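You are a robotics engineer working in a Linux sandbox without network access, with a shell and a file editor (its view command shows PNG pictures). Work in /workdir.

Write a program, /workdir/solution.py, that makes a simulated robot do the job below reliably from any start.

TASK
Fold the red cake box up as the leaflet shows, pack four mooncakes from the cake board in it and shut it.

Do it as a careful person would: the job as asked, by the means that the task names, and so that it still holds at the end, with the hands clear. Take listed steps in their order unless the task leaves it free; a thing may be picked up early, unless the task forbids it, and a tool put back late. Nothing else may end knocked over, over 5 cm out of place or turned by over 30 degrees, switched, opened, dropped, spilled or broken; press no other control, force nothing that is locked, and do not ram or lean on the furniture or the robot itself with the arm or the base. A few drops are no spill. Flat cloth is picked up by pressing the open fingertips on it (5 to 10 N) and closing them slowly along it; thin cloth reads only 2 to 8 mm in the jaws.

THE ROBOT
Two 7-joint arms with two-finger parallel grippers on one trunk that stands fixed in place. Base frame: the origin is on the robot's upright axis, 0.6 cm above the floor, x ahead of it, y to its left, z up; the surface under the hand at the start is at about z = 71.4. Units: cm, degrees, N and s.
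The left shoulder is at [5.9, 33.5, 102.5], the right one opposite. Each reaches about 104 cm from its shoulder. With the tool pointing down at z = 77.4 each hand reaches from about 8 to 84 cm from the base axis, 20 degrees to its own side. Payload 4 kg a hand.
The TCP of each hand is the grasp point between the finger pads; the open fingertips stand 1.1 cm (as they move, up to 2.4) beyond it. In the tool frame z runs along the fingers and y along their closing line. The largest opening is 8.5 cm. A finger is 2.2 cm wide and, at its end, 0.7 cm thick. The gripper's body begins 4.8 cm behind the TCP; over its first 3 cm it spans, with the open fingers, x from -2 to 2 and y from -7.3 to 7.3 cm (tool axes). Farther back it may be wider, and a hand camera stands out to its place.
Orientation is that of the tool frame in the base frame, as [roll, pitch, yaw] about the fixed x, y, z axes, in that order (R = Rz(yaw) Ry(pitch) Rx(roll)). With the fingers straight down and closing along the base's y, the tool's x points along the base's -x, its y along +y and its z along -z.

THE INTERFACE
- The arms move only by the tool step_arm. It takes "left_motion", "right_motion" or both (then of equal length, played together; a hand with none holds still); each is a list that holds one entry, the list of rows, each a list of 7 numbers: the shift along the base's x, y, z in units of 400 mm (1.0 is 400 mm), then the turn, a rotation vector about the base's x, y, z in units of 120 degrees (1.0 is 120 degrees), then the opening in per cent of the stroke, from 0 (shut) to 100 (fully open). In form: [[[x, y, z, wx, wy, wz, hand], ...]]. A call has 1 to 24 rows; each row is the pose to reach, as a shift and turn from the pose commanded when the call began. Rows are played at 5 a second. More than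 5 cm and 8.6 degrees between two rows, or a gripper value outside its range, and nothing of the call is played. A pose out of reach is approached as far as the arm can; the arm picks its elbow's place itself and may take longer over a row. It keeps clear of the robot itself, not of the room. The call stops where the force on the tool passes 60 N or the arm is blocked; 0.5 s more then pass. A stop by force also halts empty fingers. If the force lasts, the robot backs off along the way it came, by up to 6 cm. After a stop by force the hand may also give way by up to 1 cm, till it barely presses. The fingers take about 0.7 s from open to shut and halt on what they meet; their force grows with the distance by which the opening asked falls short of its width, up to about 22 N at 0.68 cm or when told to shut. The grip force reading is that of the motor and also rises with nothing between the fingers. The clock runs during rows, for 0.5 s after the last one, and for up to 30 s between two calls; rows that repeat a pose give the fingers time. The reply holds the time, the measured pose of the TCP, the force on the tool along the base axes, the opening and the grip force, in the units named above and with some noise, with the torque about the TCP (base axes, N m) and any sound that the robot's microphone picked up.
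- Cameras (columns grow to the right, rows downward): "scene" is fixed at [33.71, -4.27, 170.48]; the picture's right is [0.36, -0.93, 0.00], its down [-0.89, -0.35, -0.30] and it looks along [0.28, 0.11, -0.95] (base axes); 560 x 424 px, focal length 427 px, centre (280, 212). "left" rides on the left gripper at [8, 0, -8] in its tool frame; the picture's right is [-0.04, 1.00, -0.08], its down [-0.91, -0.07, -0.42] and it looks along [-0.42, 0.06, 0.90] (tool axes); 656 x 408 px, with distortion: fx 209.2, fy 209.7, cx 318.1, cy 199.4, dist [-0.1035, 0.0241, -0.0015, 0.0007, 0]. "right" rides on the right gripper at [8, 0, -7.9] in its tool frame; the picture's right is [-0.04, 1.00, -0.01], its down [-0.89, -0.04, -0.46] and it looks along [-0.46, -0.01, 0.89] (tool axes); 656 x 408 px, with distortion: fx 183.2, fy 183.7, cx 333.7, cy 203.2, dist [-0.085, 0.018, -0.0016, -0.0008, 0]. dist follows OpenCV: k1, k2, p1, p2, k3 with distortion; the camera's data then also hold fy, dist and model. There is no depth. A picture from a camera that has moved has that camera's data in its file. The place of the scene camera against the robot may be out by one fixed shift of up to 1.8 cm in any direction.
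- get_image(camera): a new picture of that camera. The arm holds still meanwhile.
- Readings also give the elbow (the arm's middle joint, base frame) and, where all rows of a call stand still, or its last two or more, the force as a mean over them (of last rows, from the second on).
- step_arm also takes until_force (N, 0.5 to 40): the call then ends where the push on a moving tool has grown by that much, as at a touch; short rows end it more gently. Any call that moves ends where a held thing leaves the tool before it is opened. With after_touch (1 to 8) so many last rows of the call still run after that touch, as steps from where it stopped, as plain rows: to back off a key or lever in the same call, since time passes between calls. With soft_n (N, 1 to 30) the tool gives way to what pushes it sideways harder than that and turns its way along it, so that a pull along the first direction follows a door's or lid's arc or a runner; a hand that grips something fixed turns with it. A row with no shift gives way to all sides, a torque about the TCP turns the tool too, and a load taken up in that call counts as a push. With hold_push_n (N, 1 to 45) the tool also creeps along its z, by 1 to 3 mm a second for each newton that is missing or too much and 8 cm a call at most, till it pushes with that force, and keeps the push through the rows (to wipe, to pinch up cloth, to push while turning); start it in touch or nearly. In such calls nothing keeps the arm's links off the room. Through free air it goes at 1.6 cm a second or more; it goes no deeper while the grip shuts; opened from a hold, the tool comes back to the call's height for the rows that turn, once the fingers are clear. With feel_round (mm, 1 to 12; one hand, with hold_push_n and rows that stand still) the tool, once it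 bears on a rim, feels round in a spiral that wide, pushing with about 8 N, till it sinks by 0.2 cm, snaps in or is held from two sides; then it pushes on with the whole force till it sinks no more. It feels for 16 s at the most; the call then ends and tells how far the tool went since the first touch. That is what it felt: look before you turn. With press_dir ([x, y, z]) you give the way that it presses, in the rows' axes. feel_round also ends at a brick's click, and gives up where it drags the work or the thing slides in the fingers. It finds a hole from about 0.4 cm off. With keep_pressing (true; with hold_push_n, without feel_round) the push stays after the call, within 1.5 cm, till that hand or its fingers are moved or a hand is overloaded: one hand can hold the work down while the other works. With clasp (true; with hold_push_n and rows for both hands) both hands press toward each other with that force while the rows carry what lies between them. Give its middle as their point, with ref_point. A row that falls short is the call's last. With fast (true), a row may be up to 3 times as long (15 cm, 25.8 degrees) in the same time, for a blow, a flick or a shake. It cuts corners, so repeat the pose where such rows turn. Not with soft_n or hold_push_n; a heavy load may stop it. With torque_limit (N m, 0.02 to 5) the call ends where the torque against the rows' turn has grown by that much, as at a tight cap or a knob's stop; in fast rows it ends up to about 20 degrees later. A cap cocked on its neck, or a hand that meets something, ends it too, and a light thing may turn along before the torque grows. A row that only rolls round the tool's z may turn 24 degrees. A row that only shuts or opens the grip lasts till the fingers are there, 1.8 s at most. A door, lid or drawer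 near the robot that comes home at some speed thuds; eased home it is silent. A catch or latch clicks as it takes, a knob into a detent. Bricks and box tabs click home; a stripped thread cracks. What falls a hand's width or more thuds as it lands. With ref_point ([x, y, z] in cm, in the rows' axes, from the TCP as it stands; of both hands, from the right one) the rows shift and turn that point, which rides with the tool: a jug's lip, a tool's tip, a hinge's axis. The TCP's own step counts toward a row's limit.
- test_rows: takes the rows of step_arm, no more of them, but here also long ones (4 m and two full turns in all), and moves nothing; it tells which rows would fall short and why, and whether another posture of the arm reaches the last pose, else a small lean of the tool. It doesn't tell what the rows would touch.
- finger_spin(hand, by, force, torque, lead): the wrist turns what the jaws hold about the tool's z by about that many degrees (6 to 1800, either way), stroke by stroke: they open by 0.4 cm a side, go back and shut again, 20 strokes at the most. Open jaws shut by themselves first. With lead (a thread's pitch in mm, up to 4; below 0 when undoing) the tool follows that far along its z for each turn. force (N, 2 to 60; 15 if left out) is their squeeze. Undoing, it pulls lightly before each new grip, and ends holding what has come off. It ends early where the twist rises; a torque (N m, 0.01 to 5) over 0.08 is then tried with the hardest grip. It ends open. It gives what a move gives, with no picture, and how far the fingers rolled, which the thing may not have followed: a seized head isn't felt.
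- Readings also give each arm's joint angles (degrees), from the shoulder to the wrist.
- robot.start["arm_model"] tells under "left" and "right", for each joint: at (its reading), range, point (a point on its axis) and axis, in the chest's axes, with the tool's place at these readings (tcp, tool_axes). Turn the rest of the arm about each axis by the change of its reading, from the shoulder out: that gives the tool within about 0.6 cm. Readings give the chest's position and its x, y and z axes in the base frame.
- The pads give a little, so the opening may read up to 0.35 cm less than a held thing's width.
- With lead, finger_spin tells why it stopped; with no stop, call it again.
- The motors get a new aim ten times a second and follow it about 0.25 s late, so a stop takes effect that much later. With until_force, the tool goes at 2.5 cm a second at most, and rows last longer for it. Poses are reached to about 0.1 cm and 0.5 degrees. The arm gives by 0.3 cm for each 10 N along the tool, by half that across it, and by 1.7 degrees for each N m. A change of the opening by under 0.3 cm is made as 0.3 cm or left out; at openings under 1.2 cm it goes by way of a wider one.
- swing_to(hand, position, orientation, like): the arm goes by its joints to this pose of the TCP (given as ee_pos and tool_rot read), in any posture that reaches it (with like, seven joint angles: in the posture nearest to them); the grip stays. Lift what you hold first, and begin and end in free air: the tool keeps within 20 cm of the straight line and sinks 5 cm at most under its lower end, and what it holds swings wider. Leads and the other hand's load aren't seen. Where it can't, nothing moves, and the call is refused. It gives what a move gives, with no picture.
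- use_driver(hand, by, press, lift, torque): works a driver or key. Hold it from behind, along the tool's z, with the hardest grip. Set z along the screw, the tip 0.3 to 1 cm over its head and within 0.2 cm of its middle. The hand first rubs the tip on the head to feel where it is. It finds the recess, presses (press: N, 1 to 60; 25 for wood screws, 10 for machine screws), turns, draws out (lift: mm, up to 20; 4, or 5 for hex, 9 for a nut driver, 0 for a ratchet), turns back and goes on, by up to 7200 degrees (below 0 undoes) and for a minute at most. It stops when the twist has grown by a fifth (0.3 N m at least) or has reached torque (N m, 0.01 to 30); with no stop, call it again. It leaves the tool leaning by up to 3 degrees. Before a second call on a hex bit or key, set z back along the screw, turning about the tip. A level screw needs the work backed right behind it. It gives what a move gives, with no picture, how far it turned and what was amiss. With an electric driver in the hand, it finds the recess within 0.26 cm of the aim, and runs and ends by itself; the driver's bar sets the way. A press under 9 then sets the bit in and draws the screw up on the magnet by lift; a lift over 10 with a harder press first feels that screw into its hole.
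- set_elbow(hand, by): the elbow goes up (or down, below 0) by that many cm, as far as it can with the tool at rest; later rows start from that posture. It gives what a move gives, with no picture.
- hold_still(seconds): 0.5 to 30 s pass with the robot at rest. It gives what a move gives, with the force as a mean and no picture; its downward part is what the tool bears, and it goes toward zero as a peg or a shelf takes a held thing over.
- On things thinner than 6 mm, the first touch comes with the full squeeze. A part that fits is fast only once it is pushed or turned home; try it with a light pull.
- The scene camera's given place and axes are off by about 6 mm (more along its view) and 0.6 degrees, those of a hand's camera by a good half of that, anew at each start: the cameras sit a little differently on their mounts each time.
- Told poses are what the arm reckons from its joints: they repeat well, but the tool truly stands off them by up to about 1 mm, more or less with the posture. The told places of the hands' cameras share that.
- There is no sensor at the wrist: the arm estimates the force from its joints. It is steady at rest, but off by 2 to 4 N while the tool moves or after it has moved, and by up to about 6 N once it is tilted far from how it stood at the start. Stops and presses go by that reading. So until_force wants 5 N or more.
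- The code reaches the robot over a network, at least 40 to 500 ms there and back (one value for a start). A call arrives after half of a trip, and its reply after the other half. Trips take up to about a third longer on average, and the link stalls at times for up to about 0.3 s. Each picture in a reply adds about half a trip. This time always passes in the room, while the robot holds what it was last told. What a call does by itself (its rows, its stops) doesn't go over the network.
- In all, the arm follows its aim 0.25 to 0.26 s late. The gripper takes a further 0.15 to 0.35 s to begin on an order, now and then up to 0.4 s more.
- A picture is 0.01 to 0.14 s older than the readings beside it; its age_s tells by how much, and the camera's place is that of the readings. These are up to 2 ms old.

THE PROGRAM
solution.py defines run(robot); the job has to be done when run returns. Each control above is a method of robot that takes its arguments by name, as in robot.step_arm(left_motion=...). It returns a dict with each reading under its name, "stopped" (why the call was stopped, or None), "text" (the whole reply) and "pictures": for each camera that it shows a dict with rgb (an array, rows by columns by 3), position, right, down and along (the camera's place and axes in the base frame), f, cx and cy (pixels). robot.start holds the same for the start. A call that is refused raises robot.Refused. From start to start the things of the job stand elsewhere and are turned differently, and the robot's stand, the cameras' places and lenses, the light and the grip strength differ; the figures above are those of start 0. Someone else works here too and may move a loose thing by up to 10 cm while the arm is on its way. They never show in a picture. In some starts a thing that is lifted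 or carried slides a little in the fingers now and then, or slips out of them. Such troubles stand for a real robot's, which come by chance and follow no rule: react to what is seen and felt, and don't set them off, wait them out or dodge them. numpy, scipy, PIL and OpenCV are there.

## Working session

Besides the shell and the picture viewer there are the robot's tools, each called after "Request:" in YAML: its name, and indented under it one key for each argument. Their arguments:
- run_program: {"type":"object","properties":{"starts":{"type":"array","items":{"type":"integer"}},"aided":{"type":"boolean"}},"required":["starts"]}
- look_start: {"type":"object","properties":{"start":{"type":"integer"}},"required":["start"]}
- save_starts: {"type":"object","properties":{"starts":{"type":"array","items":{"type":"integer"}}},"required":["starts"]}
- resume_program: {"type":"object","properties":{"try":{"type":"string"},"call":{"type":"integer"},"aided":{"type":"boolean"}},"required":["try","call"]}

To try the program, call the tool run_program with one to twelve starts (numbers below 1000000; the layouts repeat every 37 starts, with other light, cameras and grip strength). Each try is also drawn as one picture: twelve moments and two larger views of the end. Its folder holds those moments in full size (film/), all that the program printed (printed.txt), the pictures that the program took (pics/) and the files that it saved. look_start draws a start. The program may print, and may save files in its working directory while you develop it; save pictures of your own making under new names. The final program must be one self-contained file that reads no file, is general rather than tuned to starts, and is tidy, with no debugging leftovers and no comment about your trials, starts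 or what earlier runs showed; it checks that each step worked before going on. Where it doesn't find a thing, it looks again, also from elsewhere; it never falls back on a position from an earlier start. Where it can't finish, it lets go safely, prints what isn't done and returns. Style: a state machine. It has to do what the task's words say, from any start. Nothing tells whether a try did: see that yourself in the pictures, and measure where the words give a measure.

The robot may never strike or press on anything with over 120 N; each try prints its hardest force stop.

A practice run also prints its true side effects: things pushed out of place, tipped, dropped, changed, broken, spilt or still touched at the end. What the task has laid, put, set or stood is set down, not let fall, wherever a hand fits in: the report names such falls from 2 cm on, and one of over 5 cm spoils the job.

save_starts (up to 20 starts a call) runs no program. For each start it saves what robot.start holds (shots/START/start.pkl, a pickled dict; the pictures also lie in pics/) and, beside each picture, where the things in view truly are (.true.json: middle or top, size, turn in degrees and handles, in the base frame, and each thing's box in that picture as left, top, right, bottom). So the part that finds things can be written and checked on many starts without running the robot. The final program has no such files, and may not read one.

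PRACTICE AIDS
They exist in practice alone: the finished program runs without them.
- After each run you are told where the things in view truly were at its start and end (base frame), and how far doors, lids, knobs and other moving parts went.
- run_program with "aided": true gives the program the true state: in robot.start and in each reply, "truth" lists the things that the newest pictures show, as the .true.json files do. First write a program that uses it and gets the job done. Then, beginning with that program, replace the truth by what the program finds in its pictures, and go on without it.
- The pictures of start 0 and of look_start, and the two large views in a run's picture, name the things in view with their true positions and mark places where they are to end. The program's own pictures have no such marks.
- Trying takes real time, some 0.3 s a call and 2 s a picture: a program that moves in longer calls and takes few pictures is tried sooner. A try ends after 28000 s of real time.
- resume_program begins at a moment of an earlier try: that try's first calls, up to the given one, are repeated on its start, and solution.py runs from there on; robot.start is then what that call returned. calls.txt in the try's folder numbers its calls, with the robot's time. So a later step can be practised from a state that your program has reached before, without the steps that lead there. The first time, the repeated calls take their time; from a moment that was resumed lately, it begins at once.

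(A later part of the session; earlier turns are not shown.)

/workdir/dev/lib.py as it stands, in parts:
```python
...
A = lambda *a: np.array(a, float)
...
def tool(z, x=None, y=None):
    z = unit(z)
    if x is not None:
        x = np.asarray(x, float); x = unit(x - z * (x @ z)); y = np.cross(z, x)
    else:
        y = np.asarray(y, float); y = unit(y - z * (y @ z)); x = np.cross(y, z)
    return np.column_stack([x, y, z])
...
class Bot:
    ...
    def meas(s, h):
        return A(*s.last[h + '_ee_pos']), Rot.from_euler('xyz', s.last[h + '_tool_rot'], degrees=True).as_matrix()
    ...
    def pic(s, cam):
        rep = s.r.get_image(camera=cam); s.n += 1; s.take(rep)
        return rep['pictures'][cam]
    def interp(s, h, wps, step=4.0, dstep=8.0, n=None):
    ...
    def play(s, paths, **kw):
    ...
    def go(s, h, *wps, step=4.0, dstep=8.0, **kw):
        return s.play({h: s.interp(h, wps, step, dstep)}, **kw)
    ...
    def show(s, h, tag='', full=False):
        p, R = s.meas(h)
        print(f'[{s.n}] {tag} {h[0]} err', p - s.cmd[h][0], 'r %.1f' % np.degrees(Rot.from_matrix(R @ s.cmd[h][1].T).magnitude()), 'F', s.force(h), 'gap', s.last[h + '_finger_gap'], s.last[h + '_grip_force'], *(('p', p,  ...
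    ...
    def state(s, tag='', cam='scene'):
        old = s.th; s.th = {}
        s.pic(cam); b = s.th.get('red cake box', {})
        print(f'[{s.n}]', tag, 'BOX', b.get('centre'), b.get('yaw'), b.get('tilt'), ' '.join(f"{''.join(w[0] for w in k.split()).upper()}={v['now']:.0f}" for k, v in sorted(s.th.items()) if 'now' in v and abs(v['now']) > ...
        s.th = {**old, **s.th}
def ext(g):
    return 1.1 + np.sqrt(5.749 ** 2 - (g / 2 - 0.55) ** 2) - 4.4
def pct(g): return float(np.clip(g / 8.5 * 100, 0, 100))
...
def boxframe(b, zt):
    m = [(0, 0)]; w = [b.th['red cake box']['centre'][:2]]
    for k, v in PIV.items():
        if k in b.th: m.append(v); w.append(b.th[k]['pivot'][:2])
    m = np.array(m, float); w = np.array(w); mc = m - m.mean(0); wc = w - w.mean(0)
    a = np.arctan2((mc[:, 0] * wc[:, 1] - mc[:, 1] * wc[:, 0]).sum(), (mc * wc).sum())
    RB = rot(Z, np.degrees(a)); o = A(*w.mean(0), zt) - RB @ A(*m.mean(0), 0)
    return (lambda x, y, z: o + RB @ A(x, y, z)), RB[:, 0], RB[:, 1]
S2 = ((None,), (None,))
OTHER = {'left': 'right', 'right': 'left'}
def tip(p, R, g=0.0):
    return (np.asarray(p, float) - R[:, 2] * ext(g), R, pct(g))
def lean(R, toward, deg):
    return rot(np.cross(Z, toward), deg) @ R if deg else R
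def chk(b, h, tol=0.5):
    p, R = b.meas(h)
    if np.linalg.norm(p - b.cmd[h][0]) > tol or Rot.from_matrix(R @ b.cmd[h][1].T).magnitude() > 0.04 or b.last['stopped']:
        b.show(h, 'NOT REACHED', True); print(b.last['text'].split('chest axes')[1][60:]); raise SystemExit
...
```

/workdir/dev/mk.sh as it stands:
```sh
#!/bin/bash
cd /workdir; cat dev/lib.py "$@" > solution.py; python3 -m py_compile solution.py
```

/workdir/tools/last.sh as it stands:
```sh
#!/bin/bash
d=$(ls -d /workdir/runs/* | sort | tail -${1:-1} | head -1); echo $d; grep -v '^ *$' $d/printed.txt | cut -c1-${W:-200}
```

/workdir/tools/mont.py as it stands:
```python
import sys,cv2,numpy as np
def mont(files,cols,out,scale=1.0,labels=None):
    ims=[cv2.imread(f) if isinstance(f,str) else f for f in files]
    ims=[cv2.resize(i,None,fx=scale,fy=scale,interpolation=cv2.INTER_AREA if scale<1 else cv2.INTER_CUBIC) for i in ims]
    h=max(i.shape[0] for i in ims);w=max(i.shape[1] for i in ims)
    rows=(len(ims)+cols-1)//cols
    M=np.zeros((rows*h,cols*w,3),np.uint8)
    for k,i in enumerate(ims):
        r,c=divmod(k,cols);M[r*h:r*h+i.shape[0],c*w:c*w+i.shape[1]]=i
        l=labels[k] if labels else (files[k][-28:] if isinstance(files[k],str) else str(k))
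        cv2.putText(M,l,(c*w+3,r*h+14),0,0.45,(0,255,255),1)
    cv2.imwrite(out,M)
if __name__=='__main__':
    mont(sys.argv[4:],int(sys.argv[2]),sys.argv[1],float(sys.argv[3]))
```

```bash
cd /workdir && tools/last.sh
```

```text
/workdir/runs/010_start33
[1]  l err [-0.04 -0.08 -0.02] r 0.1 F [-0.9 -0.2  1.5] gap 0.0 76.3 p [47.96 20.7  82.88] q [ -3  37 -29 105  24  44 140] el [31.11, 35.0, 136.18]
[1]  r err [ 0.03 -0.01  0.02] r 0.1 F [-1.5  1.3 -2.4] gap 0.0 71.0 p [48.44  4.65 82.7 ] q [ -3  58 -60  94  45  39 115] el [41.5, -35.5, 124.9]
[3] hold r err [0.16 0.05 1.03] r 0.4 F [-3.6 -0.9 16.9] gap 0.0 70.4 p [48.57  4.71 74.01] q [  1  65 -51  96  52  28 112] el [44.01, -33.39, 120.61]
[6] pre l err [0.02 0.73 0.02] r 0.8 F [-2.7  9.2  3.9] gap 0.0 76.0
[7] 20 l err [ 0.02  0.76 -0.19] r 0.9 F [-1.2  9.  -2. ] gap 0.0 75.9
[8]  BOX [48.5, 5.5, 71.7] -88.0 0 LS=17
[9] 35 l err [-0.02  0.69 -0.03] r 0.9 F [-1.8  9.2  0.6] gap 0.0 75.5
[10]  BOX [48.5, 5.5, 71.7] -88.0 0 LS=35
[11] 45 l err [0.01 0.62 0.05] r 0.8 F [-1.1  8.7  2.6] gap 0.0 76.2
[12]  BOX [48.5, 5.5, 71.7] -88.0 0 LS=46
[13] 0.5 l err [0.05 0.67 0.75] r 0.6 F [-4.8 13.2 18.8] gap 0.0 75.6
[13]  r err [ 0.28 -0.25  1.02] r 0.4 F [-1.4 -4.4 17.8] gap 0.0 70.4
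[14] pushed BOX [48.6, 5.4, 71.7] -88.0 0 LS=68
[16] released BOX [48.6, 5.6, 71.7] -88.0 0 LS=32
[17] -0.6 l err [-0.03 -0.02  0.05] r 0.2 F [-0.4 -0.9  1.7] gap 0.0 76.0
[17]  r err [ 0.28 -0.04  1.  ] r 0.5 F [-2.5 -1.6 18. ] gap 0.0 70.0
[18] pushed BOX [48.6, 5.7, 71.7] -88.0 0 LS=32
[20] released BOX [48.6, 5.7, 71.7] -88.0 0 LS=32
[21] -1.5 l err [-0.03 -0.02 -0.01] r 0.2 F [-3.5 -0.2 -1.4] gap 0.0 76.0
[21]  r err [ 0.28 -0.03  1.  ] r 0.5 F [-2.5 -1.4 17.9] gap 0.0 70.1
[22] pushed BOX [48.6, 5.7, 71.7] -88.0 0 LS=32
[24] released BOX [48.6, 5.7, 71.7] -88.0 0 LS=32
[25] -2.0 l err [0.03 0.   0.02] r 0.2 F [-2.9 -0.9  0.9] gap 0.0 76.3
[25]  r err [ 0.29 -0.01  1.  ] r 0.6 F [-2.2 -1.1 17.8] gap 0.0 70.2
[26] pushed BOX [48.6, 5.7, 71.7] -88.0 0 LS=32
[28] released BOX [48.6, 5.7, 71.7] -88.0 0 LS=32
[29] -2.4 l err [-0.02 -0.04  0.02] r 0.2 F [-0.3  0.8  2.4] gap 0.0 75.8
[29]  r err [0.3  0.   1.03] r 0.6 F [-2.2 -0.9 17.7] gap 0.0 69.3
[30] pushed BOX [48.6, 5.7, 71.7] -88.0 0 LS=32
[32] released BOX [48.6, 5.7, 71.7] -88.0 0 LS=32
[35]  BOX [48.4, 5.6, 71.7] -88.0 0 LS=32
[36]  r err [ 0.06 -0.05 -0.  ] r 0.1 F [0.1 1.4 0.9] gap 0.0 70.2 p [48.98 -9.5  82.9 ] q [ -2  51 -53  94  46  60 116] el [38.39, -34.8, 129.3]
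[36]  l err [ 0.04 -0.03 -0.06] r 0.3 F [-2.2  2.4  1.8] gap 0.0 76.1 p [48.45  6.63 82.62] q [-11  47 -45 105  16  28 144] el [35.6, 39.51, 131.7]
[38] hold l err [ 0.04 -0.09  1.04] r 0.7 F [-7.   3.2 21.5] gap 0.0 76.2 p [48.45  6.57 74.02] q [ -7  56 -38 107  22  17 144] el [40.21, 38.01, 126.4]
[41] pre r err [ 0.18 -0.73  0.01] r 0.9 F [  0.3 -12.3   3.4] gap 0.0 70.3
[42] 20 r err [ 0.17 -0.8  -0.23] r 1.0 F [ 0.7 -9.  -2.5] gap 0.0 69.8
[43]  BOX [48.6, 5.9, 71.7] -88.0 0 LS=32 RS=17
[44] 35 r err [ 0.05 -0.02  0.04] r 0.1 F [0.7 1.5 0.2] gap 0.0 70.3
[45]  BOX [48.7, 5.8, 71.7] -88.0 0 LS=32 RS=6
[46] 45 r err [0.06 0.01 0.1 ] r 0.1 F [-0.7  0.5  0. ] gap 0.0 69.9
[47]  BOX [48.7, 5.8, 71.7] -88.0 0 LS=32 RS=6
```

```bash
cd /workdir && cat > dev/e6.py <<'E'
def main(robot):
    b = Bot(robot)
    zt = 71.48
    for sg, name, wk, overs in ((-1, 'left side', 'left', (95, 105, 115, 125, 135)), (1, 'right side', 'right', (115, 115, 115))):
        hd = OTHER[wk]
        W, ex, ey = boxframe(b, zt)
        Rd = tool(-Z, x=-ey)
        H, U = W(sg * 7.65, 0, 0), sg * ex
        Rh = lean(Rd, -U, 25)
        P = lambda u, z, t=0: tip(H + (u + 0.45 * np.cos(np.radians(t))) * U + (z - 0.45 * np.sin(np.radians(t))) * Z, lean(Rd, U, t))
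        def arc(th, load=1.0):
            t = np.radians(th); er = A(np.cos(t), np.sin(t)); en = A(-er[1], er[0])
            rho = np.interp(th, [70, 95], [4.35, 3.6]); Fr = np.interp(th, [25, 70, 95, 100], [15, 7, 7, 2]); M = min(th, 25)
            p = A(0, 0.15) + rho * er - 0.15 * en + load * A(0.09, 0.045) * (M / rho * en - Fr * er)
            return P(*p, np.interp(th, [50, 95], [0, 25]))
        b.play({wk: b.interp(wk, [P(7, 9)], n=10), hd: b.interp(hd, [tip(W(-sg, 0, 9), Rh)], n=10)}); chk(b, wk); chk(b, hd)
        b.go(hd, tip(W(-sg, 0, 1), Rh)); chk(b, hd)
        b.go(hd, tip(W(-sg, 0, 0.3 - 1.0), Rh), step=0.5); b.show(hd, 'hold')
        b.go(wk, P(5, 1)); chk(b, wk); b.go(wk, P(5, 0.0), step=0.5)
        b.go(wk, arc(0), (None,), step=0.5); b.show(wk, 'pre')
        for ths in ((5, 10, 15, 20), (27, 35), (45, 55), (65, 75), (85, 90)):
            b.go(wk, *[arc(t) for t in ths], (None,)); b.show(wk, ths[-1]); b.state(cam=wk)
        if b.th[name]['now'] < 70: return
        cur = 90
        for i, o in enumerate(overs):
            b.go(wk, *[arc(t) for t in np.linspace(max(cur, 95), o, 5)], (None,), step=0.6); b.show(wk, o); b.state('pushed', cam=wk)
            if sg > 0 and i == 2:
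                b.last = robot.hold_still(seconds=10); b.n += 1; b.show(wk, 'held')
            b.go(wk, P(2.8, 3.0, 25), (None,), step=0.8); b.state('released', cam=wk)
            if b.th[name]['now'] > 89: break
        b.go(wk, P(7, 9)); b.go(hd, tip(W(0, 0, 10), Rh)); b.state(cam=hd)
    b.last = robot.hold_still(seconds=30); b.n += 1; b.state(cam='left')
E
dev/mk.sh dev/e6.py
```

```text
(no output)
```

Request:
run_program:
  starts: [33]
  aided: true

```text
start 33: the program ran to its end; ended at 18 s after 16 calls; force stops 0; side effects: cake box is still touched; picture: runs/011_start33/film.png
truly, at the start (base frame, cm): red cake box middle [48.4, 5.7, 71.7], turned -88.0 degrees; mooncake middle [49.7, -16.3, 74.1], turned 116.0 degrees; red cake box inside top [48.5, 5.7, 71.8], turned -88.0 degrees; mooncake middle [58.5, -15.6, 74.1], turned -158.0 degrees; mooncake middle [49.7, -29.2, 74.1], turned 38.0 degrees; mooncake middle [56.2, -25.2, 74.1], turned -35.0 degrees; red cake box left side middle [48.1, 15.5, 71.7], turned to 0.0 degrees (shut 90.0, open 0.0); red cake box left front ear middle [37.6, 15.2, 71.7], turned to -0.0 degrees (shut 90.0, open 0.0); red cake box front wall middle [38.0, 5.4, 71.7], turned to -0.0 degrees (shut 90.0, open 0.0); cake board middle [53.7, -22.5, 72.1], turned 101.0 degrees; red cake box wall top middle [35.6, 5.3, 71.7], turned to -0.0 degrees (shut 90.0, open 0.0); red cake box inner wall middle [33.1, 5.3, 71.7], turned to 0.0 degrees (shut 90.0, open 0.0); red cake box left back ear middle [58.4, 15.7, 71.7], turned to 0.0 degrees (shut 90.0, open 0.0); red cake box back wall middle [58.7, 6.0, 71.7], turned to -0.0 degrees (shut 90.0, open 0.0); red cake box right side middle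 [48.6, -4.1, 71.7], turned to 0.0 degrees (shut 90.0, open 0.0); red cake box right front ear middle [38.1, -4.4, 71.7], turned to -0.0 degrees (shut 90.0, open 0.0)
truly, at the end (base frame, cm): red cake box middle [48.5, 5.8, 71.7], turned -88.0 degrees; mooncake middle [49.7, -16.3, 74.1], turned 116.0 degrees; red cake box inside top [48.7, 5.8, 71.8], turned -88.0 degrees; mooncake middle [49.7, -29.2, 74.1], turned 38.0 degrees; mooncake middle [56.2, -25.2, 74.1], turned -35.0 degrees; red cake box left side middle [48.2, 15.6, 71.7], turned to -0.0 degrees (shut 90.0, open 0.0); red cake box right side middle [48.8, -4.0, 71.7], turned to 0.0 degrees (shut 90.0, open 0.0); red cake box front wall middle [38.2, 5.5, 71.7], turned to 0.0 degrees (shut 90.0, open 0.0); red cake box back wall middle [58.8, 6.1, 71.7], turned to 0.0 degrees (shut 90.0, open 0.0); red cake box left back ear middle [58.5, 15.9, 71.7], turned to 0.0 degrees (shut 90.0, open 0.0); red cake box left front ear middle [37.7, 15.3, 71.7], turned to 0.0 degrees (shut 90.0, open 0.0); red cake box wall top middle [35.7, 5.4, 71.7], turned to -0.0 degrees (shut 90.0, open 0.0); red cake box right back ear middle [59.0, -3.7, 71.7], turned to 0.0 degrees (shut 90.0, open 0.0); red cake box right front ear middle [38.3, -4.3, 71.7], turned to 0.0 degrees (shut 90.0, open 0.0); red cake box inner wall middle [33.2, 5.4, 71.7], turned to -0.0 degrees (shut 90.0, open 0.0); red cake box lid middle [68.6, 6.4, 71.7], turned to -0.0 degrees (shut 90.0, open 0.0)
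truly, parts that move: red cake box left side turns from 90 (shut) to 0 (open) degrees: 0 at the start, 0 to 0 on the way, -0 at the end; red cake box left front ear turns from 90 (shut) to 0 (open) degrees: -0 at the start, -0 to -0 on the way, 0 at the end; red cake box front wall turns from 90 (shut) to 0 (open) degrees: -0 at the start, -0 to -0 on the way, 0 at the end; red cake box wall top turns from 90 (shut) to 0 (open) degrees: -0 at the start, -0 to -0 on the way, -0 at the end; red cake box inner wall turns from 90 (shut) to 0 (open) degrees: 0 at the start, 0 to 0 on the way, -0 at the end; red cake box left back ear turns from 90 (shut) to 0 (open) degrees: 0 at the start, 0 to 0 on the way, 0 at the end; red cake box back wall turns from 90 (shut) to 0 (open) degrees: -0 at the start, -0 to -0 on the way, 0 at the end; red cake box right side turns from 90 (shut) to 0 (open) degrees: 0 at the start, 0 to 0 on the way, 0 at the end
```

```bash
cd /workdir && tools/last.sh
```

```text
/workdir/runs/011_start33
[3] hold r err [0.04 0.1  1.02] r 0.8 F [-4.4 -1.2 17.7] gap 0.0 70.5
[6] pre l err [0.06 0.15 0.29] r 0.2 F [-1.9  2.9  6.6] gap 0.0 85.4
[7] 20 l err [-0.02 -0.05  0.05] r 0.2 F [-1.3 -0.6 -0.2] gap 0.0 76.3
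[8]  BOX [48.5, 5.8, 71.7] -88.0 0 
[9] 35 l err [ 0.   -0.04 -0.01] r 0.2 F [-0.5  0.1  1.4] gap 0.0 76.8
[10]  BOX [48.5, 5.8, 71.7] -88.0 0 
[11] 55 l err [-0.01 -0.03  0.01] r 0.3 F [-2.2 -0.8  0.8] gap 0.0 75.7
[12]  BOX [48.5, 5.8, 71.7] -88.0 0 
[13] 75 l err [-0.03  0.03  0.01] r 0.2 F [-1.2  0.9  0.9] gap 0.0 76.1
[14]  BOX [48.5, 5.8, 71.7] -88.0 0 
[15] 90 l err [ 0.02 -0.02 -0.03] r 0.3 F [0.8 0.7 0.5] gap 0.0 75.7
[16]  BOX [48.5, 5.8, 71.7] -88.0 0 
```

```bash
cd /workdir && cat > dev/e7.py <<'E'
def main(robot):
    b = Bot(robot)
    zt = 71.48
    Rd = tool(-Z, x=-X)
    p = A(46, 27, zt)
    b.go('left', tip(p + 8 * Z, Rd))
    for nm, d, angs in (('y', Y, (0, 5, 10, 15, 20, 30, 40, 50)), ('x', X, (5, 10, 20, 30, 40))):
        for a in angs:
            R = lean(Rd, d, a)
            b.go('left', tip(p + 2 * Z, R)); chk(b, 'left')
            b.go('left', tip(p + (-0.25 + np.sin(np.radians(a)) * (0.45 if nm == 'y' else 1.1)) * Z, R), (None,), step=0.7)
            q, S = b.meas('left'); an = np.arccos(-S[2, 2])
            h = q[2] - zt
            print(nm, a, 'ang %.2f h %.3f  w %.3f' % (np.degrees(an), h, (h - 2.42 * np.cos(an)) / max(np.sin(an), 1e-3)), q - b.cmd['left'][0], b.last['left_finger_gap'])
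            b.go('left', tip(p + 2 * Z, R))
    for g in (1.5, 3, 5, 6.5, 8.5):
        b.go('left', tip(p + 2 * Z, Rd, g), *S2); b.go('left', tip(p - 0.2 * Z, Rd, g), (None,), step=0.7)
        print('g', b.last['left_finger_gap'], b.meas('left')[0][2] - zt, ext(b.last['left_finger_gap']))
        b.go('left', tip(p + 2 * Z, Rd, g))
    # look at the left fingers with the right camera
    b.go('left', (A(52, 4, 90), tool(-Z, x=-Y) @ np.eye(3), 0))
    b.go('left', (A(52, 4, 90), tool(-Z, x=X), 0))
    b.go('left', (A(50, -2, 88), tool([0, -1, -0.15], x=X), 0)); b.show('left', '', 1)
    b.go('right', (A(56, -2, 97), Rd, 100)); b.show('right', '', 1)
    b.pic('right')
    b.go('left', (A(49, -3, 88), tool([0, -1, -0.15], x=-Z), 0)); b.show('left', '', 1)
    b.go('right', (A(56, -2, 91), Rd, 100)); b.show('right', '', 1)
    b.pic('right')
    b.go('left', (None, None, 60), *S2)
    b.pic('right'); b.pic('scene')
E
dev/mk.sh dev/e7.py
```

```text
(no output)
```

Request:
run_program:
  starts: [33]
  aided: true

```text
start 33: the program ran to its end; ended at 88 s after 66 calls; force stops 0; side effects: none; picture: runs/012_start33/film.png
truly, at the start (base frame, cm): red cake box middle [48.4, 5.7, 71.7], turned -88.0 degrees; mooncake middle [49.7, -16.3, 74.1], turned 116.0 degrees; red cake box inside top [48.5, 5.7, 71.8], turned -88.0 degrees; mooncake middle [58.5, -15.6, 74.1], turned -158.0 degrees; mooncake middle [49.7, -29.2, 74.1], turned 38.0 degrees; mooncake middle [56.2, -25.2, 74.1], turned -35.0 degrees; red cake box left side middle [48.1, 15.5, 71.7], turned to 0.0 degrees (shut 90.0, open 0.0); red cake box left front ear middle [37.6, 15.2, 71.7], turned to -0.0 degrees (shut 90.0, open 0.0); red cake box front wall middle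 [38.0, 5.4, 71.7], turned to -0.0 degrees (shut 90.0, open 0.0); cake board middle [53.7, -22.5, 72.1], turned 101.0 degrees; red cake box wall top middle [35.6, 5.3, 71.7], turned to -0.0 degrees (shut 90.0, open 0.0); red cake box inner wall middle [33.1, 5.3, 71.7], turned to 0.0 degrees (shut 90.0, open 0.0); red cake box left back ear middle [58.4, 15.7, 71.7], turned to 0.0 degrees (shut 90.0, open 0.0); red cake box back wall middle [58.7, 6.0, 71.7], turned to -0.0 degrees (shut 90.0, open 0.0); red cake box right side middle [48.6, -4.1, 71.7], turned to 0.0 degrees (shut 90.0, open 0.0); red cake box right front ear middle [38.1, -4.4, 71.7], turned to -0.0 degrees (shut 90.0, open 0.0)
truly, at the end (base frame, cm): red cake box middle [48.4, 5.7, 71.7], turned -88.0 degrees; mooncake middle [49.7, -16.3, 74.1], turned 116.0 degrees; red cake box inside top [48.5, 5.7, 71.8], turned -88.0 degrees; mooncake middle [58.5, -15.6, 74.1], turned -158.0 degrees; mooncake middle [49.7, -29.2, 74.1], turned 38.0 degrees; mooncake middle [56.2, -25.2, 74.1], turned -35.0 degrees; red cake box right side middle [48.6, -4.1, 71.7], turned to 0.0 degrees (shut 90.0, open 0.0); red cake box right back ear middle [58.9, -3.8, 71.7], turned to 0.0 degrees (shut 90.0, open 0.0); red cake box right front ear middle [38.1, -4.4, 71.7], turned to -0.0 degrees (shut 90.0, open 0.0); red cake box back wall middle [58.7, 6.0, 71.7], turned to -0.0 degrees (shut 90.0, open 0.0); red cake box front wall middle [38.0, 5.4, 71.7], turned to -0.0 degrees (shut 90.0, open 0.0); red cake box wall top middle [35.6, 5.3, 71.7], turned to -0.0 degrees (shut 90.0, open 0.0); red cake box right lid wing middle [69.0, -2.6, 71.7], turned to 0.0 degrees (shut 90.0, open 0.0); red cake box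 inner wall middle [33.1, 5.3, 71.7], turned to 0.0 degrees (shut 90.0, open 0.0); red cake box lid middle [68.5, 6.2, 71.7], turned to 0.0 degrees (shut 90.0, open 0.0); red cake box left side middle [48.1, 15.5, 71.7], turned to 0.0 degrees (shut 90.0, open 0.0)
truly, parts that move: red cake box left side turns from 90 (shut) to 0 (open) degrees: 0 at the start, 0 to 0 on the way, 0 at the end; red cake box left front ear turns from 90 (shut) to 0 (open) degrees: -0 at the start, -0 to -0 on the way, -0 at the end; red cake box front wall turns from 90 (shut) to 0 (open) degrees: -0 at the start, -0 to -0 on the way, -0 at the end; red cake box wall top turns from 90 (shut) to 0 (open) degrees: -0 at the start, -0 to -0 on the way, -0 at the end; red cake box inner wall turns from 90 (shut) to 0 (open) degrees: 0 at the start, 0 to 0 on the way, 0 at the end; red cake box left back ear turns from 90 (shut) to 0 (open) degrees: 0 at the start, 0 to 0 on the way, 0 at the end; red cake box back wall turns from 90 (shut) to 0 (open) degrees: -0 at the start, -0 to -0 on the way, -0 at the end; red cake box right side turns from 90 (shut) to 0 (open) degrees: 0 at the start, 0 to 0 on the way, 0 at the end
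```

```bash
cd /workdir && tools/last.sh; d=$(ls -d runs/* | tail -1); python3 tools/mont.py v/a.png 2 1.3 $(ls $d/pics/*.png | tail -4)
```

```text
/workdir/runs/012_start33
y 0 ang 0.10 h 2.440  w 11.461 [ 0.01 -0.04  0.27] 0.0
y 5 ang 4.80 h 2.470  w 0.699 [ 0.05 -0.02  0.27] 0.0
y 10 ang 9.90 h 2.490  w 0.617 [ 0.07 -0.    0.28] 0.0
y 15 ang 15.10 h 2.460  w 0.474 [ 0.05 -0.04  0.25] 0.0
y 20 ang 19.90 h 2.440  w 0.483 [0.01 0.03 0.26] 0.0
y 30 ang 30.00 h 2.340  w 0.488 [-0.03 -0.03  0.27] 0.0
y 40 ang 40.30 h 2.190  w 0.532 [ 0.01 -0.04  0.29] 0.0
y 50 ang 50.30 h 2.010  w 0.603 [-0.01 -0.03  0.36] 0.0
x 5 ang 4.60 h 2.540  w 1.593 [0.04 0.01 0.28] 0.0
x 10 ang 10.00 h 2.620  w 1.363 [ 0.04 -0.04  0.29] 0.0
x 20 ang 20.10 h 2.680  w 1.185 [-0.01 -0.06  0.28] 0.0
x 30 ang 30.20 h 2.660  w 1.130 [ 0.03 -0.03  0.26] 0.0
x 40 ang 40.10 h 2.590  w 1.147 [ 0.03 -0.02  0.28] 0.0
g 1.48 2.4599999999999937 2.445859465737044
g 2.99 2.4099999999999966 2.3708002962544885
g 5.0 2.1400000000000006 2.1081883288213987
g 6.52 1.8100000000000023 1.770197333437821
g 8.53 1.1400000000000006 1.0874566664526721
[58]  l err [-0.01  0.03  0.05] r 0.1 F [0.1 2.6 0.7] gap 0.0 72.6 p [49.99 -1.97 88.05] q [-35  96 -75 104  -1  19  14] el [39.9, 57.7, 98.9]
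[59]  r err [-0.04 -0.02  0.03] r 0.1 F [-1.3  0.2  1. ] gap 8.53 0.1 p [55.96 -2.02 97.03] q [  9  53 -60  58  44  89 123] el [39.01, -28.51, 128.2]
[61]  l err [ 0.01 -0.02 -0.06] r 0.1 F [-0.6  0.8  3. ] gap 0.0 72.6 p [49.01 -3.02 87.94] q [-31  87 -65 106 -41  22 -40] el [41.51, 55.51, 105.01]
[62]  r err [-0.02 -0.03  0.05] r 0.1 F [-0.4 -0.6  0.9] gap 8.53 0.0 p [55.98 -2.03 91.05] q [  8  56 -58  65  46  81 121] el [40.41, -29.0, 126.5]
```

View /workdir/v/a.png

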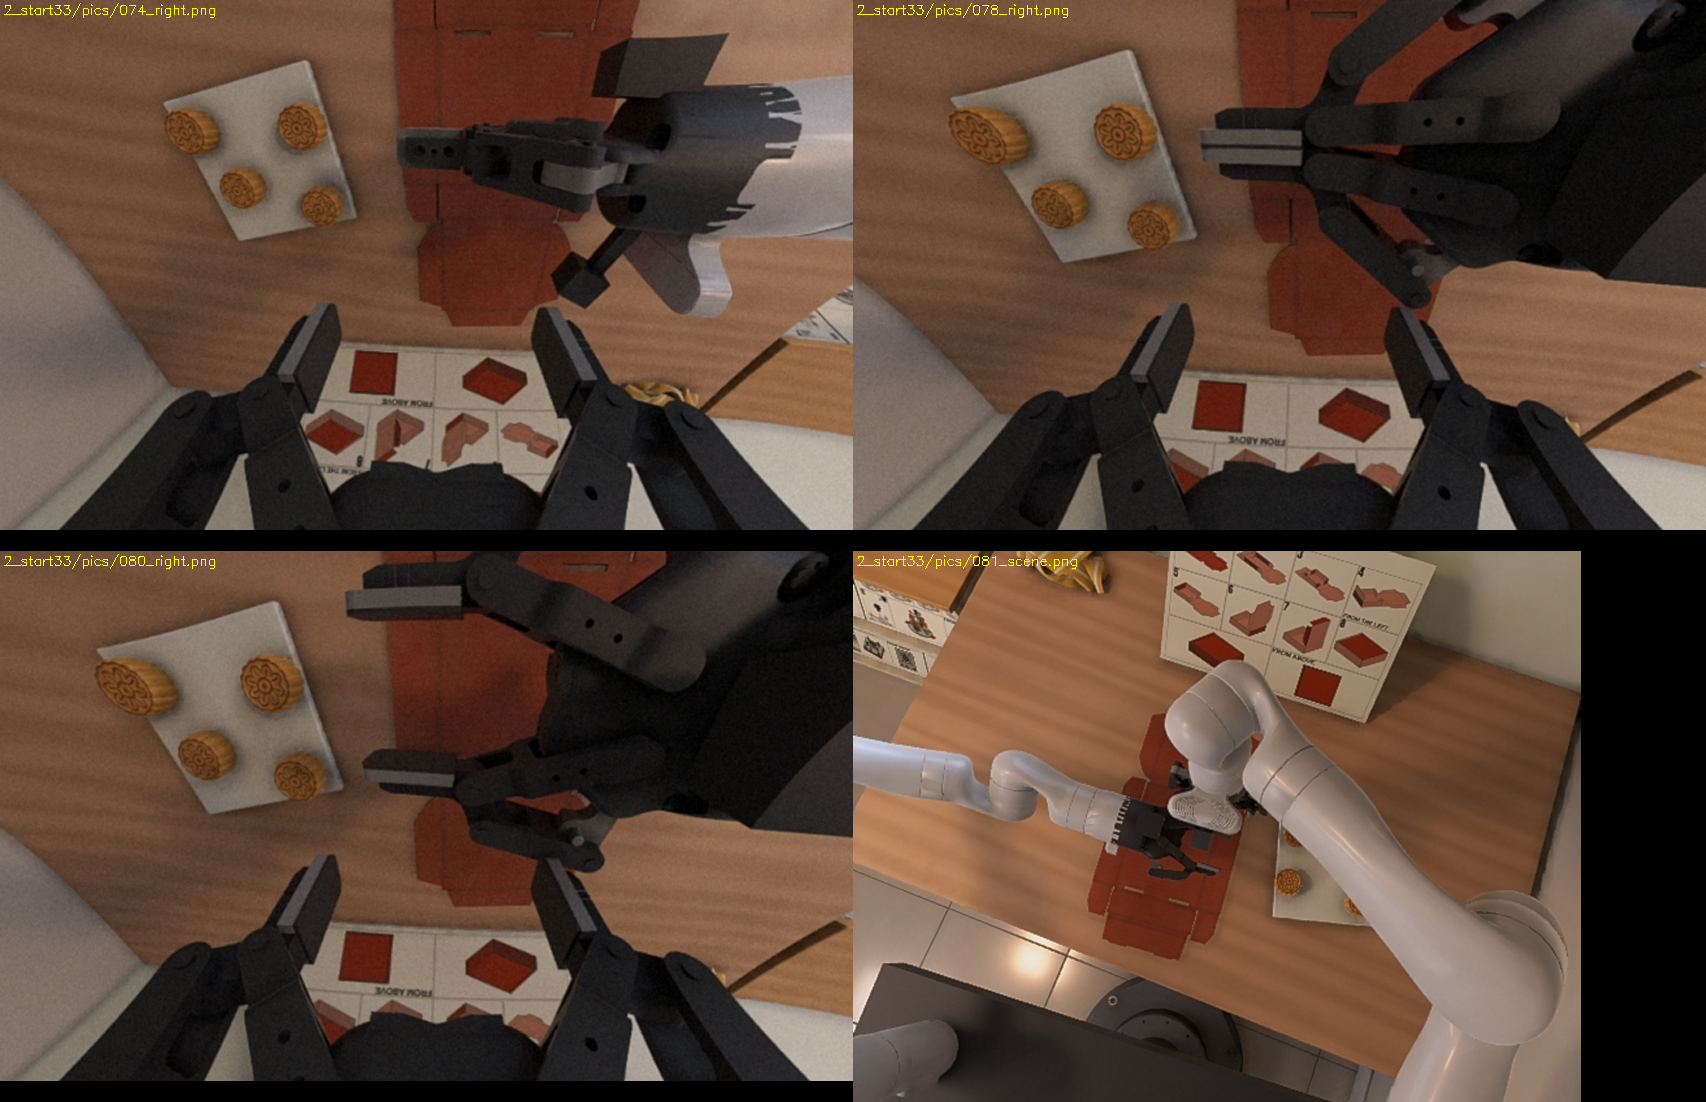

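```bash
cd /workdir && sed -i 's/return 1.1 + np.sqrt/return 1.13 + np.sqrt/' dev/lib.py && cat > dev/e8.py <<'E'
def main(robot):
    b = Bot(robot)
    zt = 71.47
    for sg, name, wk in ((-1, 'left side', 'left'), (1, 'right side', 'right')):
        hd = OTHER[wk]
        W, ex, ey = boxframe(b, zt)
        Rd = tool(-Z, x=-ey)
        H, U = W(sg * 7.65, 0, 0), sg * ex
        Rh = lean(Rd, -U, 25)
        P = lambda u, z, t=0: tip(H + (u + 0.45 * np.cos(np.radians(t))) * U + (z + 0.45 * abs(np.sin(np.radians(t)))) * Z, lean(Rd, U, t))
        b.play({wk: b.interp(wk, [P(7, 9)], n=10), hd: b.interp(hd, [tip(W(-sg, 0, 9), Rh)], n=10)}); chk(b, wk); chk(b, hd)
        b.go(hd, tip(W(-sg, 0, 1), Rh)); chk(b, hd)
        b.go(hd, tip(W(-sg, 0, 0.3 - 1.5), Rh), step=0.5); b.show(hd, 'hold')
        for z, t in ((0.03, 0), (-0.15, 0), (0.1, 0), (0.0, 8), (0.0, -8)):
            b.go(wk, P(5.5, 1, t)); chk(b, wk); b.go(wk, P(5.2, z, t), step=0.5)
            out = []
            for pre in (0.0, 0.3, 0.6, 0.9, 1.2, 1.5, 1.8):
                b.go(wk, P(4.35 - pre, z, t), step=0.3)
                e = b.meas(wk)[0] - b.cmd[wk][0]
                out.append('%.2f/%.2f' % (e @ U, e[2] + z))
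            print(wk, z, t, out)
            b.state(cam=wk)
            b.go(wk, P(5.5, z + 0.1, t), step=1)
        b.go(wk, P(7, 9)); b.go(hd, tip(W(0, 0, 10), Rh)); b.state(cam=hd)
E
dev/mk.sh dev/e8.py
```

```text
(no output)
```

Request:
run_program:
  starts: [33]
  aided: true

```text
start 33: the program ran to its end; ended at 123 s after 122 calls; force stops 0; side effects: none; picture: runs/013_start33/film.png
truly, at the start (base frame, cm): red cake box middle [48.4, 5.7, 71.7], turned -88.0 degrees; mooncake middle [49.7, -16.3, 74.1], turned 116.0 degrees; red cake box inside top [48.5, 5.7, 71.8], turned -88.0 degrees; mooncake middle [58.5, -15.6, 74.1], turned -158.0 degrees; mooncake middle [49.7, -29.2, 74.1], turned 38.0 degrees; mooncake middle [56.2, -25.2, 74.1], turned -35.0 degrees; red cake box left side middle [48.1, 15.5, 71.7], turned to 0.0 degrees (shut 90.0, open 0.0); red cake box left front ear middle [37.6, 15.2, 71.7], turned to -0.0 degrees (shut 90.0, open 0.0); red cake box front wall middle [38.0, 5.4, 71.7], turned to -0.0 degrees (shut 90.0, open 0.0); cake board middle [53.7, -22.5, 72.1], turned 101.0 degrees; red cake box wall top middle [35.6, 5.3, 71.7], turned to -0.0 degrees (shut 90.0, open 0.0); red cake box inner wall middle [33.1, 5.3, 71.7], turned to 0.0 degrees (shut 90.0, open 0.0); red cake box left back ear middle [58.4, 15.7, 71.7], turned to 0.0 degrees (shut 90.0, open 0.0); red cake box back wall middle [58.7, 6.0, 71.7], turned to -0.0 degrees (shut 90.0, open 0.0); red cake box right side middle [48.6, -4.1, 71.7], turned to 0.0 degrees (shut 90.0, open 0.0); red cake box right front ear middle [38.1, -4.4, 71.7], turned to -0.0 degrees (shut 90.0, open 0.0)
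truly, at the end (base frame, cm): red cake box middle [48.7, 5.5, 71.7], turned -88.0 degrees; mooncake middle [49.7, -16.3, 74.1], turned 116.0 degrees; red cake box inside top [48.9, 5.5, 71.8], turned -88.0 degrees; mooncake middle [58.5, -15.6, 74.1], turned -158.0 degrees; mooncake middle [49.7, -29.2, 74.1], turned 38.0 degrees; mooncake middle [56.2, -25.2, 74.1], turned -35.0 degrees; red cake box right side middle [49.0, -4.3, 71.7], turned to 0.0 degrees (shut 90.0, open 0.0); red cake box left side middle [48.4, 15.3, 71.7], turned to 0.0 degrees (shut 90.0, open 0.0); red cake box front wall middle [38.4, 5.2, 71.7], turned to 0.0 degrees (shut 90.0, open 0.0); red cake box back wall middle [59.1, 5.8, 71.7], turned to 0.0 degrees (shut 90.0, open 0.0); red cake box right front ear middle [38.5, -4.6, 71.7], turned to 0.0 degrees (shut 90.0, open 0.0); red cake box right back ear middle [59.3, -4.0, 71.7], turned to 0.1 degrees (shut 90.0, open 0.0); cake board middle [53.7, -22.5, 72.1], turned 101.0 degrees; red cake box wall top middle [35.9, 5.1, 71.7], turned to -0.0 degrees (shut 90.0, open 0.0); red cake box left back ear middle [58.7, 15.6, 71.7], turned to 0.1 degrees (shut 90.0, open 0.0); red cake box left front ear middle [37.9, 15.0, 71.7], turned to 0.0 degrees (shut 90.0, open 0.0)
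truly, parts that move: red cake box left side turns from 90 (shut) to 0 (open) degrees: 0 at the start, 0 to 0.2 on the way, 0 at the end; red cake box left front ear turns from 90 (shut) to 0 (open) degrees: -0 at the start, -0 to -0 on the way, 0 at the end; red cake box front wall turns from 90 (shut) to 0 (open) degrees: -0 at the start, -0 to 0.1 on the way, 0 at the end; red cake box wall top turns from 90 (shut) to 0 (open) degrees: -0 at the start, -0 to -0 on the way, -0 at the end; red cake box inner wall turns from 90 (shut) to 0 (open) degrees: 0 at the start, 0 to 0 on the way, -0 at the end; red cake box left back ear turns from 90 (shut) to 0 (open) degrees: 0 at the start, 0 to 0.1 on the way, 0.1 at the end; red cake box back wall turns from 90 (shut) to 0 (open) degrees: -0 at the start, -0 to -0 on the way, 0 at the end; red cake box right side turns from 90 (shut) to 0 (open) degrees: 0 at the start, 0 to 0.1 on the way, 0 at the end
```

```bash
cd /workdir && tools/last.sh
```

```text
/workdir/runs/013_start33
[3] hold r err [0.12 0.14 1.5 ] r 0.7 F [-5.1 -2.5 25.8] gap 0.0 70.3
left 0.03 0 ['0.14/0.03', '0.40/0.03', '0.64/0.02', '0.85/0.02', '0.95/0.04', '1.16/0.04', '1.26/-0.00']
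[13]  BOX [48.7, 5.4, 71.7] -88.0 0 
left -0.15 0 ['0.14/-0.03', '0.19/-0.01', '0.45/-0.00', '0.73/-0.01', '0.99/-0.01', '1.20/-0.00', '1.28/0.01']
[24]  BOX [48.8, 5.4, 71.7] -88.0 0 
left 0.1 0 ['-0.07/0.11', '0.08/0.23', '0.07/0.29', '0.05/0.28', '0.07/0.27', '0.07/0.28', '0.07/0.27']
[35]  BOX [48.8, 5.6, 71.7] -88.0 0 
left 0.0 8 ['-0.01/0.02', '0.07/0.16', '0.16/0.16', '0.40/0.18', '0.43/0.23', '0.01/0.23', '0.12/0.24']
[46]  BOX [48.8, 5.7, 71.7] -88.0 0 
left 0.0 -8 ['0.11/-0.00', '0.36/-0.00', '0.57/-0.00', '0.79/0.02', '0.91/0.01', '1.12/-0.01', '1.16/-0.02']
[57]  BOX [48.8, 5.2, 71.7] -88.0 0 
[61]  BOX [48.5, 5.5, 71.7] -88.0 0 
[64] hold l err [ 0.25 -0.04  1.51] r 0.6 F [-8.2  3.7 33.9] gap 0.0 76.1
right 0.03 0 ['0.12/0.20', '0.09/0.28', '0.12/0.26', '0.00/0.26', '0.02/0.27', '0.03/0.27', '0.00/0.28']
[74]  BOX [48.6, 5.4, 71.7] -88.0 0 
right -0.15 0 ['0.24/-0.02', '0.46/-0.02', '0.72/-0.01', '0.96/-0.00', '1.16/-0.01', '1.31/-0.00', '1.45/-0.01']
[85]  BOX [48.8, 5.8, 71.7] -88.0 0 
right 0.1 0 ['-0.01/0.12', '0.02/0.24', '-0.01/0.26', '0.28/0.25', '0.04/0.27', '0.07/0.26', '0.06/0.27']
[96]  BOX [48.9, 5.6, 71.7] -88.0 0 
right 0.0 8 ['-0.01/0.08', '0.10/0.18', '0.23/0.15', '0.48/0.17', '0.55/0.19', '-0.03/0.23', '0.16/0.24']
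[107]  BOX [48.9, 5.6, 71.7] -88.0 0 
right 0.0 -8 ['0.09/0.20', '0.09/0.25', '0.07/0.24', '0.12/0.21', '0.14/0.24', '0.11/0.22', '0.13/0.25']
[118]  BOX [48.9, 5.5, 71.7] -88.0 0 
[122]  BOX [48.7, 5.5, 71.7] -88.0 0 
```

```bash
cd /workdir && cat > dev/e8.py <<'E'
def main(robot):
    b = Bot(robot)
    zt = 71.45
    wk, hd = 'left', 'right'
    W, ex, ey = boxframe(b, zt)
    Rd = tool(-Z, x=-ey)
    H, U = W(0, -17.3, 0), -ey
    Rh = lean(Rd, ex, 30)
    b.go(wk, tip(H + 10 * Z, Rd))
    b.go(hd, tip(W(0, 6, 9), Rh), tip(W(0, 6, 1), Rh)); chk(b, hd)
    b.go(hd, tip(W(0, 6, 0.3 - 1.5), Rh), step=0.5); b.show(hd, 'hold')
    Ry = tool(-Z, x=ex)
    def PX(u, z, t):
        R = lean(Rd, U, t); return tip(H + u * U + 1.1 * R[:, 0] + z * Z, R)
    def PB(u, z, t):
        R = lean(Ry, U, t); return tip(H + (u + .45) * U + z * Z, R)
    def PP(u, z, t):
        R = lean(Ry, U, t); n = R[:, 1] * np.sign(R[:, 1] @ U); return tip(H + u * U - n * 3 + (z + 0.43 * np.sin(np.radians(t))) * Z, R, 6)
    for nm, P, cases in (('x', PX, ((0.03, 0), (0.12, 0), (0.2, 0), (0.03, -15))), ('pad', PP, ((0.03, 6), (0.1, 6), (-0.1, 15), (-0.1, 25), (-0.1, 35))), ('back', PB, ((0.03, 0), (0.12, 0)))):
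        for z, t in cases:
            b.go(wk, P(1.2, 2, t), *S2); chk(b, wk); b.go(wk, P(0.8, z, t), step=0.5)
            out = []
            for pre in (-0.3, 0.0, 0.2, 0.4, 0.7, 1.0, 1.3):
                b.go(wk, P(-pre, z, t), step=0.3)
                e = b.meas(wk)[0] - b.cmd[wk][0]
                out.append('%.2f/%.2f' % (e @ U, e[2] + z))
            print(nm, z, t, out)
            b.state(cam=wk)
            b.go(wk, P(1.2, z + 0.1, t), step=1)
E
dev/mk.sh dev/e8.py
```

```text
(no output)
```

Request:
run_program:
  starts: [33]
  aided: true

```text
start 33: the program ran to its end; ended at 132 s after 124 calls; force stops 0; side effects: cake box is still touched; picture: runs/014_start33/film.png
truly, at the start (base frame, cm): red cake box middle [48.4, 5.7, 71.7], turned -88.0 degrees; mooncake middle [49.7, -16.3, 74.1], turned 116.0 degrees; red cake box inside top [48.5, 5.7, 71.8], turned -88.0 degrees; mooncake middle [58.5, -15.6, 74.1], turned -158.0 degrees; mooncake middle [49.7, -29.2, 74.1], turned 38.0 degrees; mooncake middle [56.2, -25.2, 74.1], turned -35.0 degrees; red cake box left side middle [48.1, 15.5, 71.7], turned to 0.0 degrees (shut 90.0, open 0.0); red cake box left front ear middle [37.6, 15.2, 71.7], turned to -0.0 degrees (shut 90.0, open 0.0); red cake box front wall middle [38.0, 5.4, 71.7], turned to -0.0 degrees (shut 90.0, open 0.0); cake board middle [53.7, -22.5, 72.1], turned 101.0 degrees; red cake box wall top middle [35.6, 5.3, 71.7], turned to -0.0 degrees (shut 90.0, open 0.0); red cake box inner wall middle [33.1, 5.3, 71.7], turned to 0.0 degrees (shut 90.0, open 0.0); red cake box left back ear middle [58.4, 15.7, 71.7], turned to 0.0 degrees (shut 90.0, open 0.0); red cake box back wall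 middle [58.7, 6.0, 71.7], turned to -0.0 degrees (shut 90.0, open 0.0); red cake box right side middle [48.6, -4.1, 71.7], turned to 0.0 degrees (shut 90.0, open 0.0); red cake box right front ear middle [38.1, -4.4, 71.7], turned to -0.0 degrees (shut 90.0, open 0.0)
truly, at the end (base frame, cm): red cake box middle [49.1, 6.0, 71.7], turned -89.0 degrees; mooncake middle [49.7, -16.3, 74.1], turned 116.0 degrees; red cake box inside top [49.2, 6.0, 71.8], turned -89.0 degrees; mooncake middle [58.5, -15.6, 74.1], turned -158.0 degrees; mooncake middle [49.7, -29.2, 74.1], turned 38.0 degrees; mooncake middle [56.2, -25.2, 74.1], turned -35.0 degrees; red cake box inner wall middle [33.8, 5.7, 71.7], turned to -0.0 degrees (shut 90.0, open 0.0); red cake box back wall middle [59.4, 6.3, 71.7], turned to 0.0 degrees (shut 90.0, open 0.0); red cake box wall top middle [36.2, 5.7, 71.7], turned to -0.0 degrees (shut 90.0, open 0.0); red cake box front wall middle [38.7, 5.8, 71.7], turned to 0.0 degrees (shut 90.0, open 0.0); red cake box right back ear middle [59.5, -3.5, 71.7], turned to 0.0 degrees (shut 90.0, open 0.0); red cake box right side middle [49.3, -3.8, 71.7], turned to 0.0 degrees (shut 90.0, open 0.0); red cake box left back ear middle [59.1, 16.1, 71.7], turned to 0.0 degrees (shut 90.0, open 0.0); red cake box left side middle [48.8, 15.9, 71.7], turned to 0.0 degrees (shut 90.0, open 0.0); red cake box right front ear middle [38.7, -4.0, 71.7], turned to 0.0 degrees (shut 90.0, open 0.0); red cake box left front ear middle [38.3, 15.6, 71.7], turned to 0.0 degrees (shut 90.0, open 0.0)
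truly, parts that move: red cake box left side turns from 90 (shut) to 0 (open) degrees: 0 at the start, 0 to 0 on the way, 0 at the end; red cake box left front ear turns from 90 (shut) to 0 (open) degrees: -0 at the start, -0 to -0 on the way, 0 at the end; red cake box front wall turns from 90 (shut) to 0 (open) degrees: -0 at the start, -0 to 0.1 on the way, 0 at the end; red cake box wall top turns from 90 (shut) to 0 (open) degrees: -0 at the start, -0 to -0 on the way, -0 at the end; red cake box inner wall turns from 90 (shut) to 0 (open) degrees: 0 at the start, 0 to 0 on the way, -0 at the end; red cake box left back ear turns from 90 (shut) to 0 (open) degrees: 0 at the start, 0 to 0 on the way, 0 at the end; red cake box back wall turns from 90 (shut) to 0 (open) degrees: -0 at the start, -0 to -0 on the way, 0 at the end; red cake box right side turns from 90 (shut) to 0 (open) degrees: 0 at the start, 0 to 0 on the way, 0 at the end
```

```bash
cd /workdir && tools/last.sh
```

```text
/workdir/runs/014_start33
[3] hold r err [0.15 0.13 1.54] r 0.8 F [-6.7 -0.3 23.1] gap 0.0 77.1
x 0.03 0 ['-0.03/0.08', '-0.02/0.08', '0.03/0.11', '0.15/0.04', '0.32/0.01', '0.43/0.02', '0.56/0.04']
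[13]  BOX [49.1, 6.0, 71.7] -88.0 0 
x 0.12 0 ['0.06/0.14', '-0.02/0.09', '0.03/0.09', '-0.02/0.14', '0.04/0.16', '0.33/0.15', '0.60/0.16']
[24]  BOX [49.1, 6.0, 71.7] -88.0 0 
x 0.2 0 ['-0.01/0.20', '-0.03/0.24', '0.03/0.23', '0.01/0.24', '0.06/0.24', '0.34/0.22', '0.60/0.20']
[35]  BOX [49.1, 6.0, 71.7] -89.0 0 
x 0.03 -15 ['0.01/0.04', '0.02/0.06', '0.03/0.06', '0.03/0.07', '0.12/0.07', '0.39/0.07', '0.61/0.06']
[46]  BOX [49.1, 6.0, 71.7] -89.0 0 
pad 0.03 6 ['0.04/0.04', '-0.03/0.04', '-0.04/0.07', '-0.02/0.08', '-0.01/0.10', '0.24/0.07', '0.40/0.22']
[57]  BOX [49.1, 6.0, 71.7] -89.0 0 
pad 0.1 6 ['-0.02/0.11', '0.03/0.13', '0.04/0.14', '-0.01/0.14', '0.02/0.10', '0.23/0.16', '0.44/0.21']
[68]  BOX [49.0, 6.0, 71.7] -89.0 0 
pad -0.1 15 ['0.09/0.03', '0.05/0.02', '0.08/0.04', '0.11/0.01', '0.05/0.05', '0.28/-0.00', '0.50/-0.01']
[79]  BOX [49.0, 6.0, 71.7] -89.0 0 
pad -0.1 25 ['0.08/0.03', '0.04/0.05', '0.06/0.04', '0.02/0.04', '0.09/0.06', '0.21/0.02', '0.38/0.13']
[90]  BOX [49.0, 6.0, 71.7] -89.0 0 
pad -0.1 35 ['0.04/0.00', '0.02/0.02', '0.11/0.02', '0.11/0.03', '0.11/0.05', '0.21/0.08', '0.45/0.07']
[101]  BOX [49.0, 6.0, 71.7] -89.0 0 
back 0.03 0 ['-0.04/0.01', '-0.02/0.02', '-0.02/0.02', '-0.01/0.03', '0.22/0.03', '0.47/0.04', '0.59/0.04']
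[112]  BOX [49.1, 6.0, 71.7] -89.0 0 
back 0.12 0 ['-0.02/0.14', '-0.02/0.12', '0.03/0.15', '0.03/0.14', '0.09/0.18', '0.08/0.28', '0.05/0.28']
[123]  BOX [49.1, 6.0, 71.7] -89.0 0 
```

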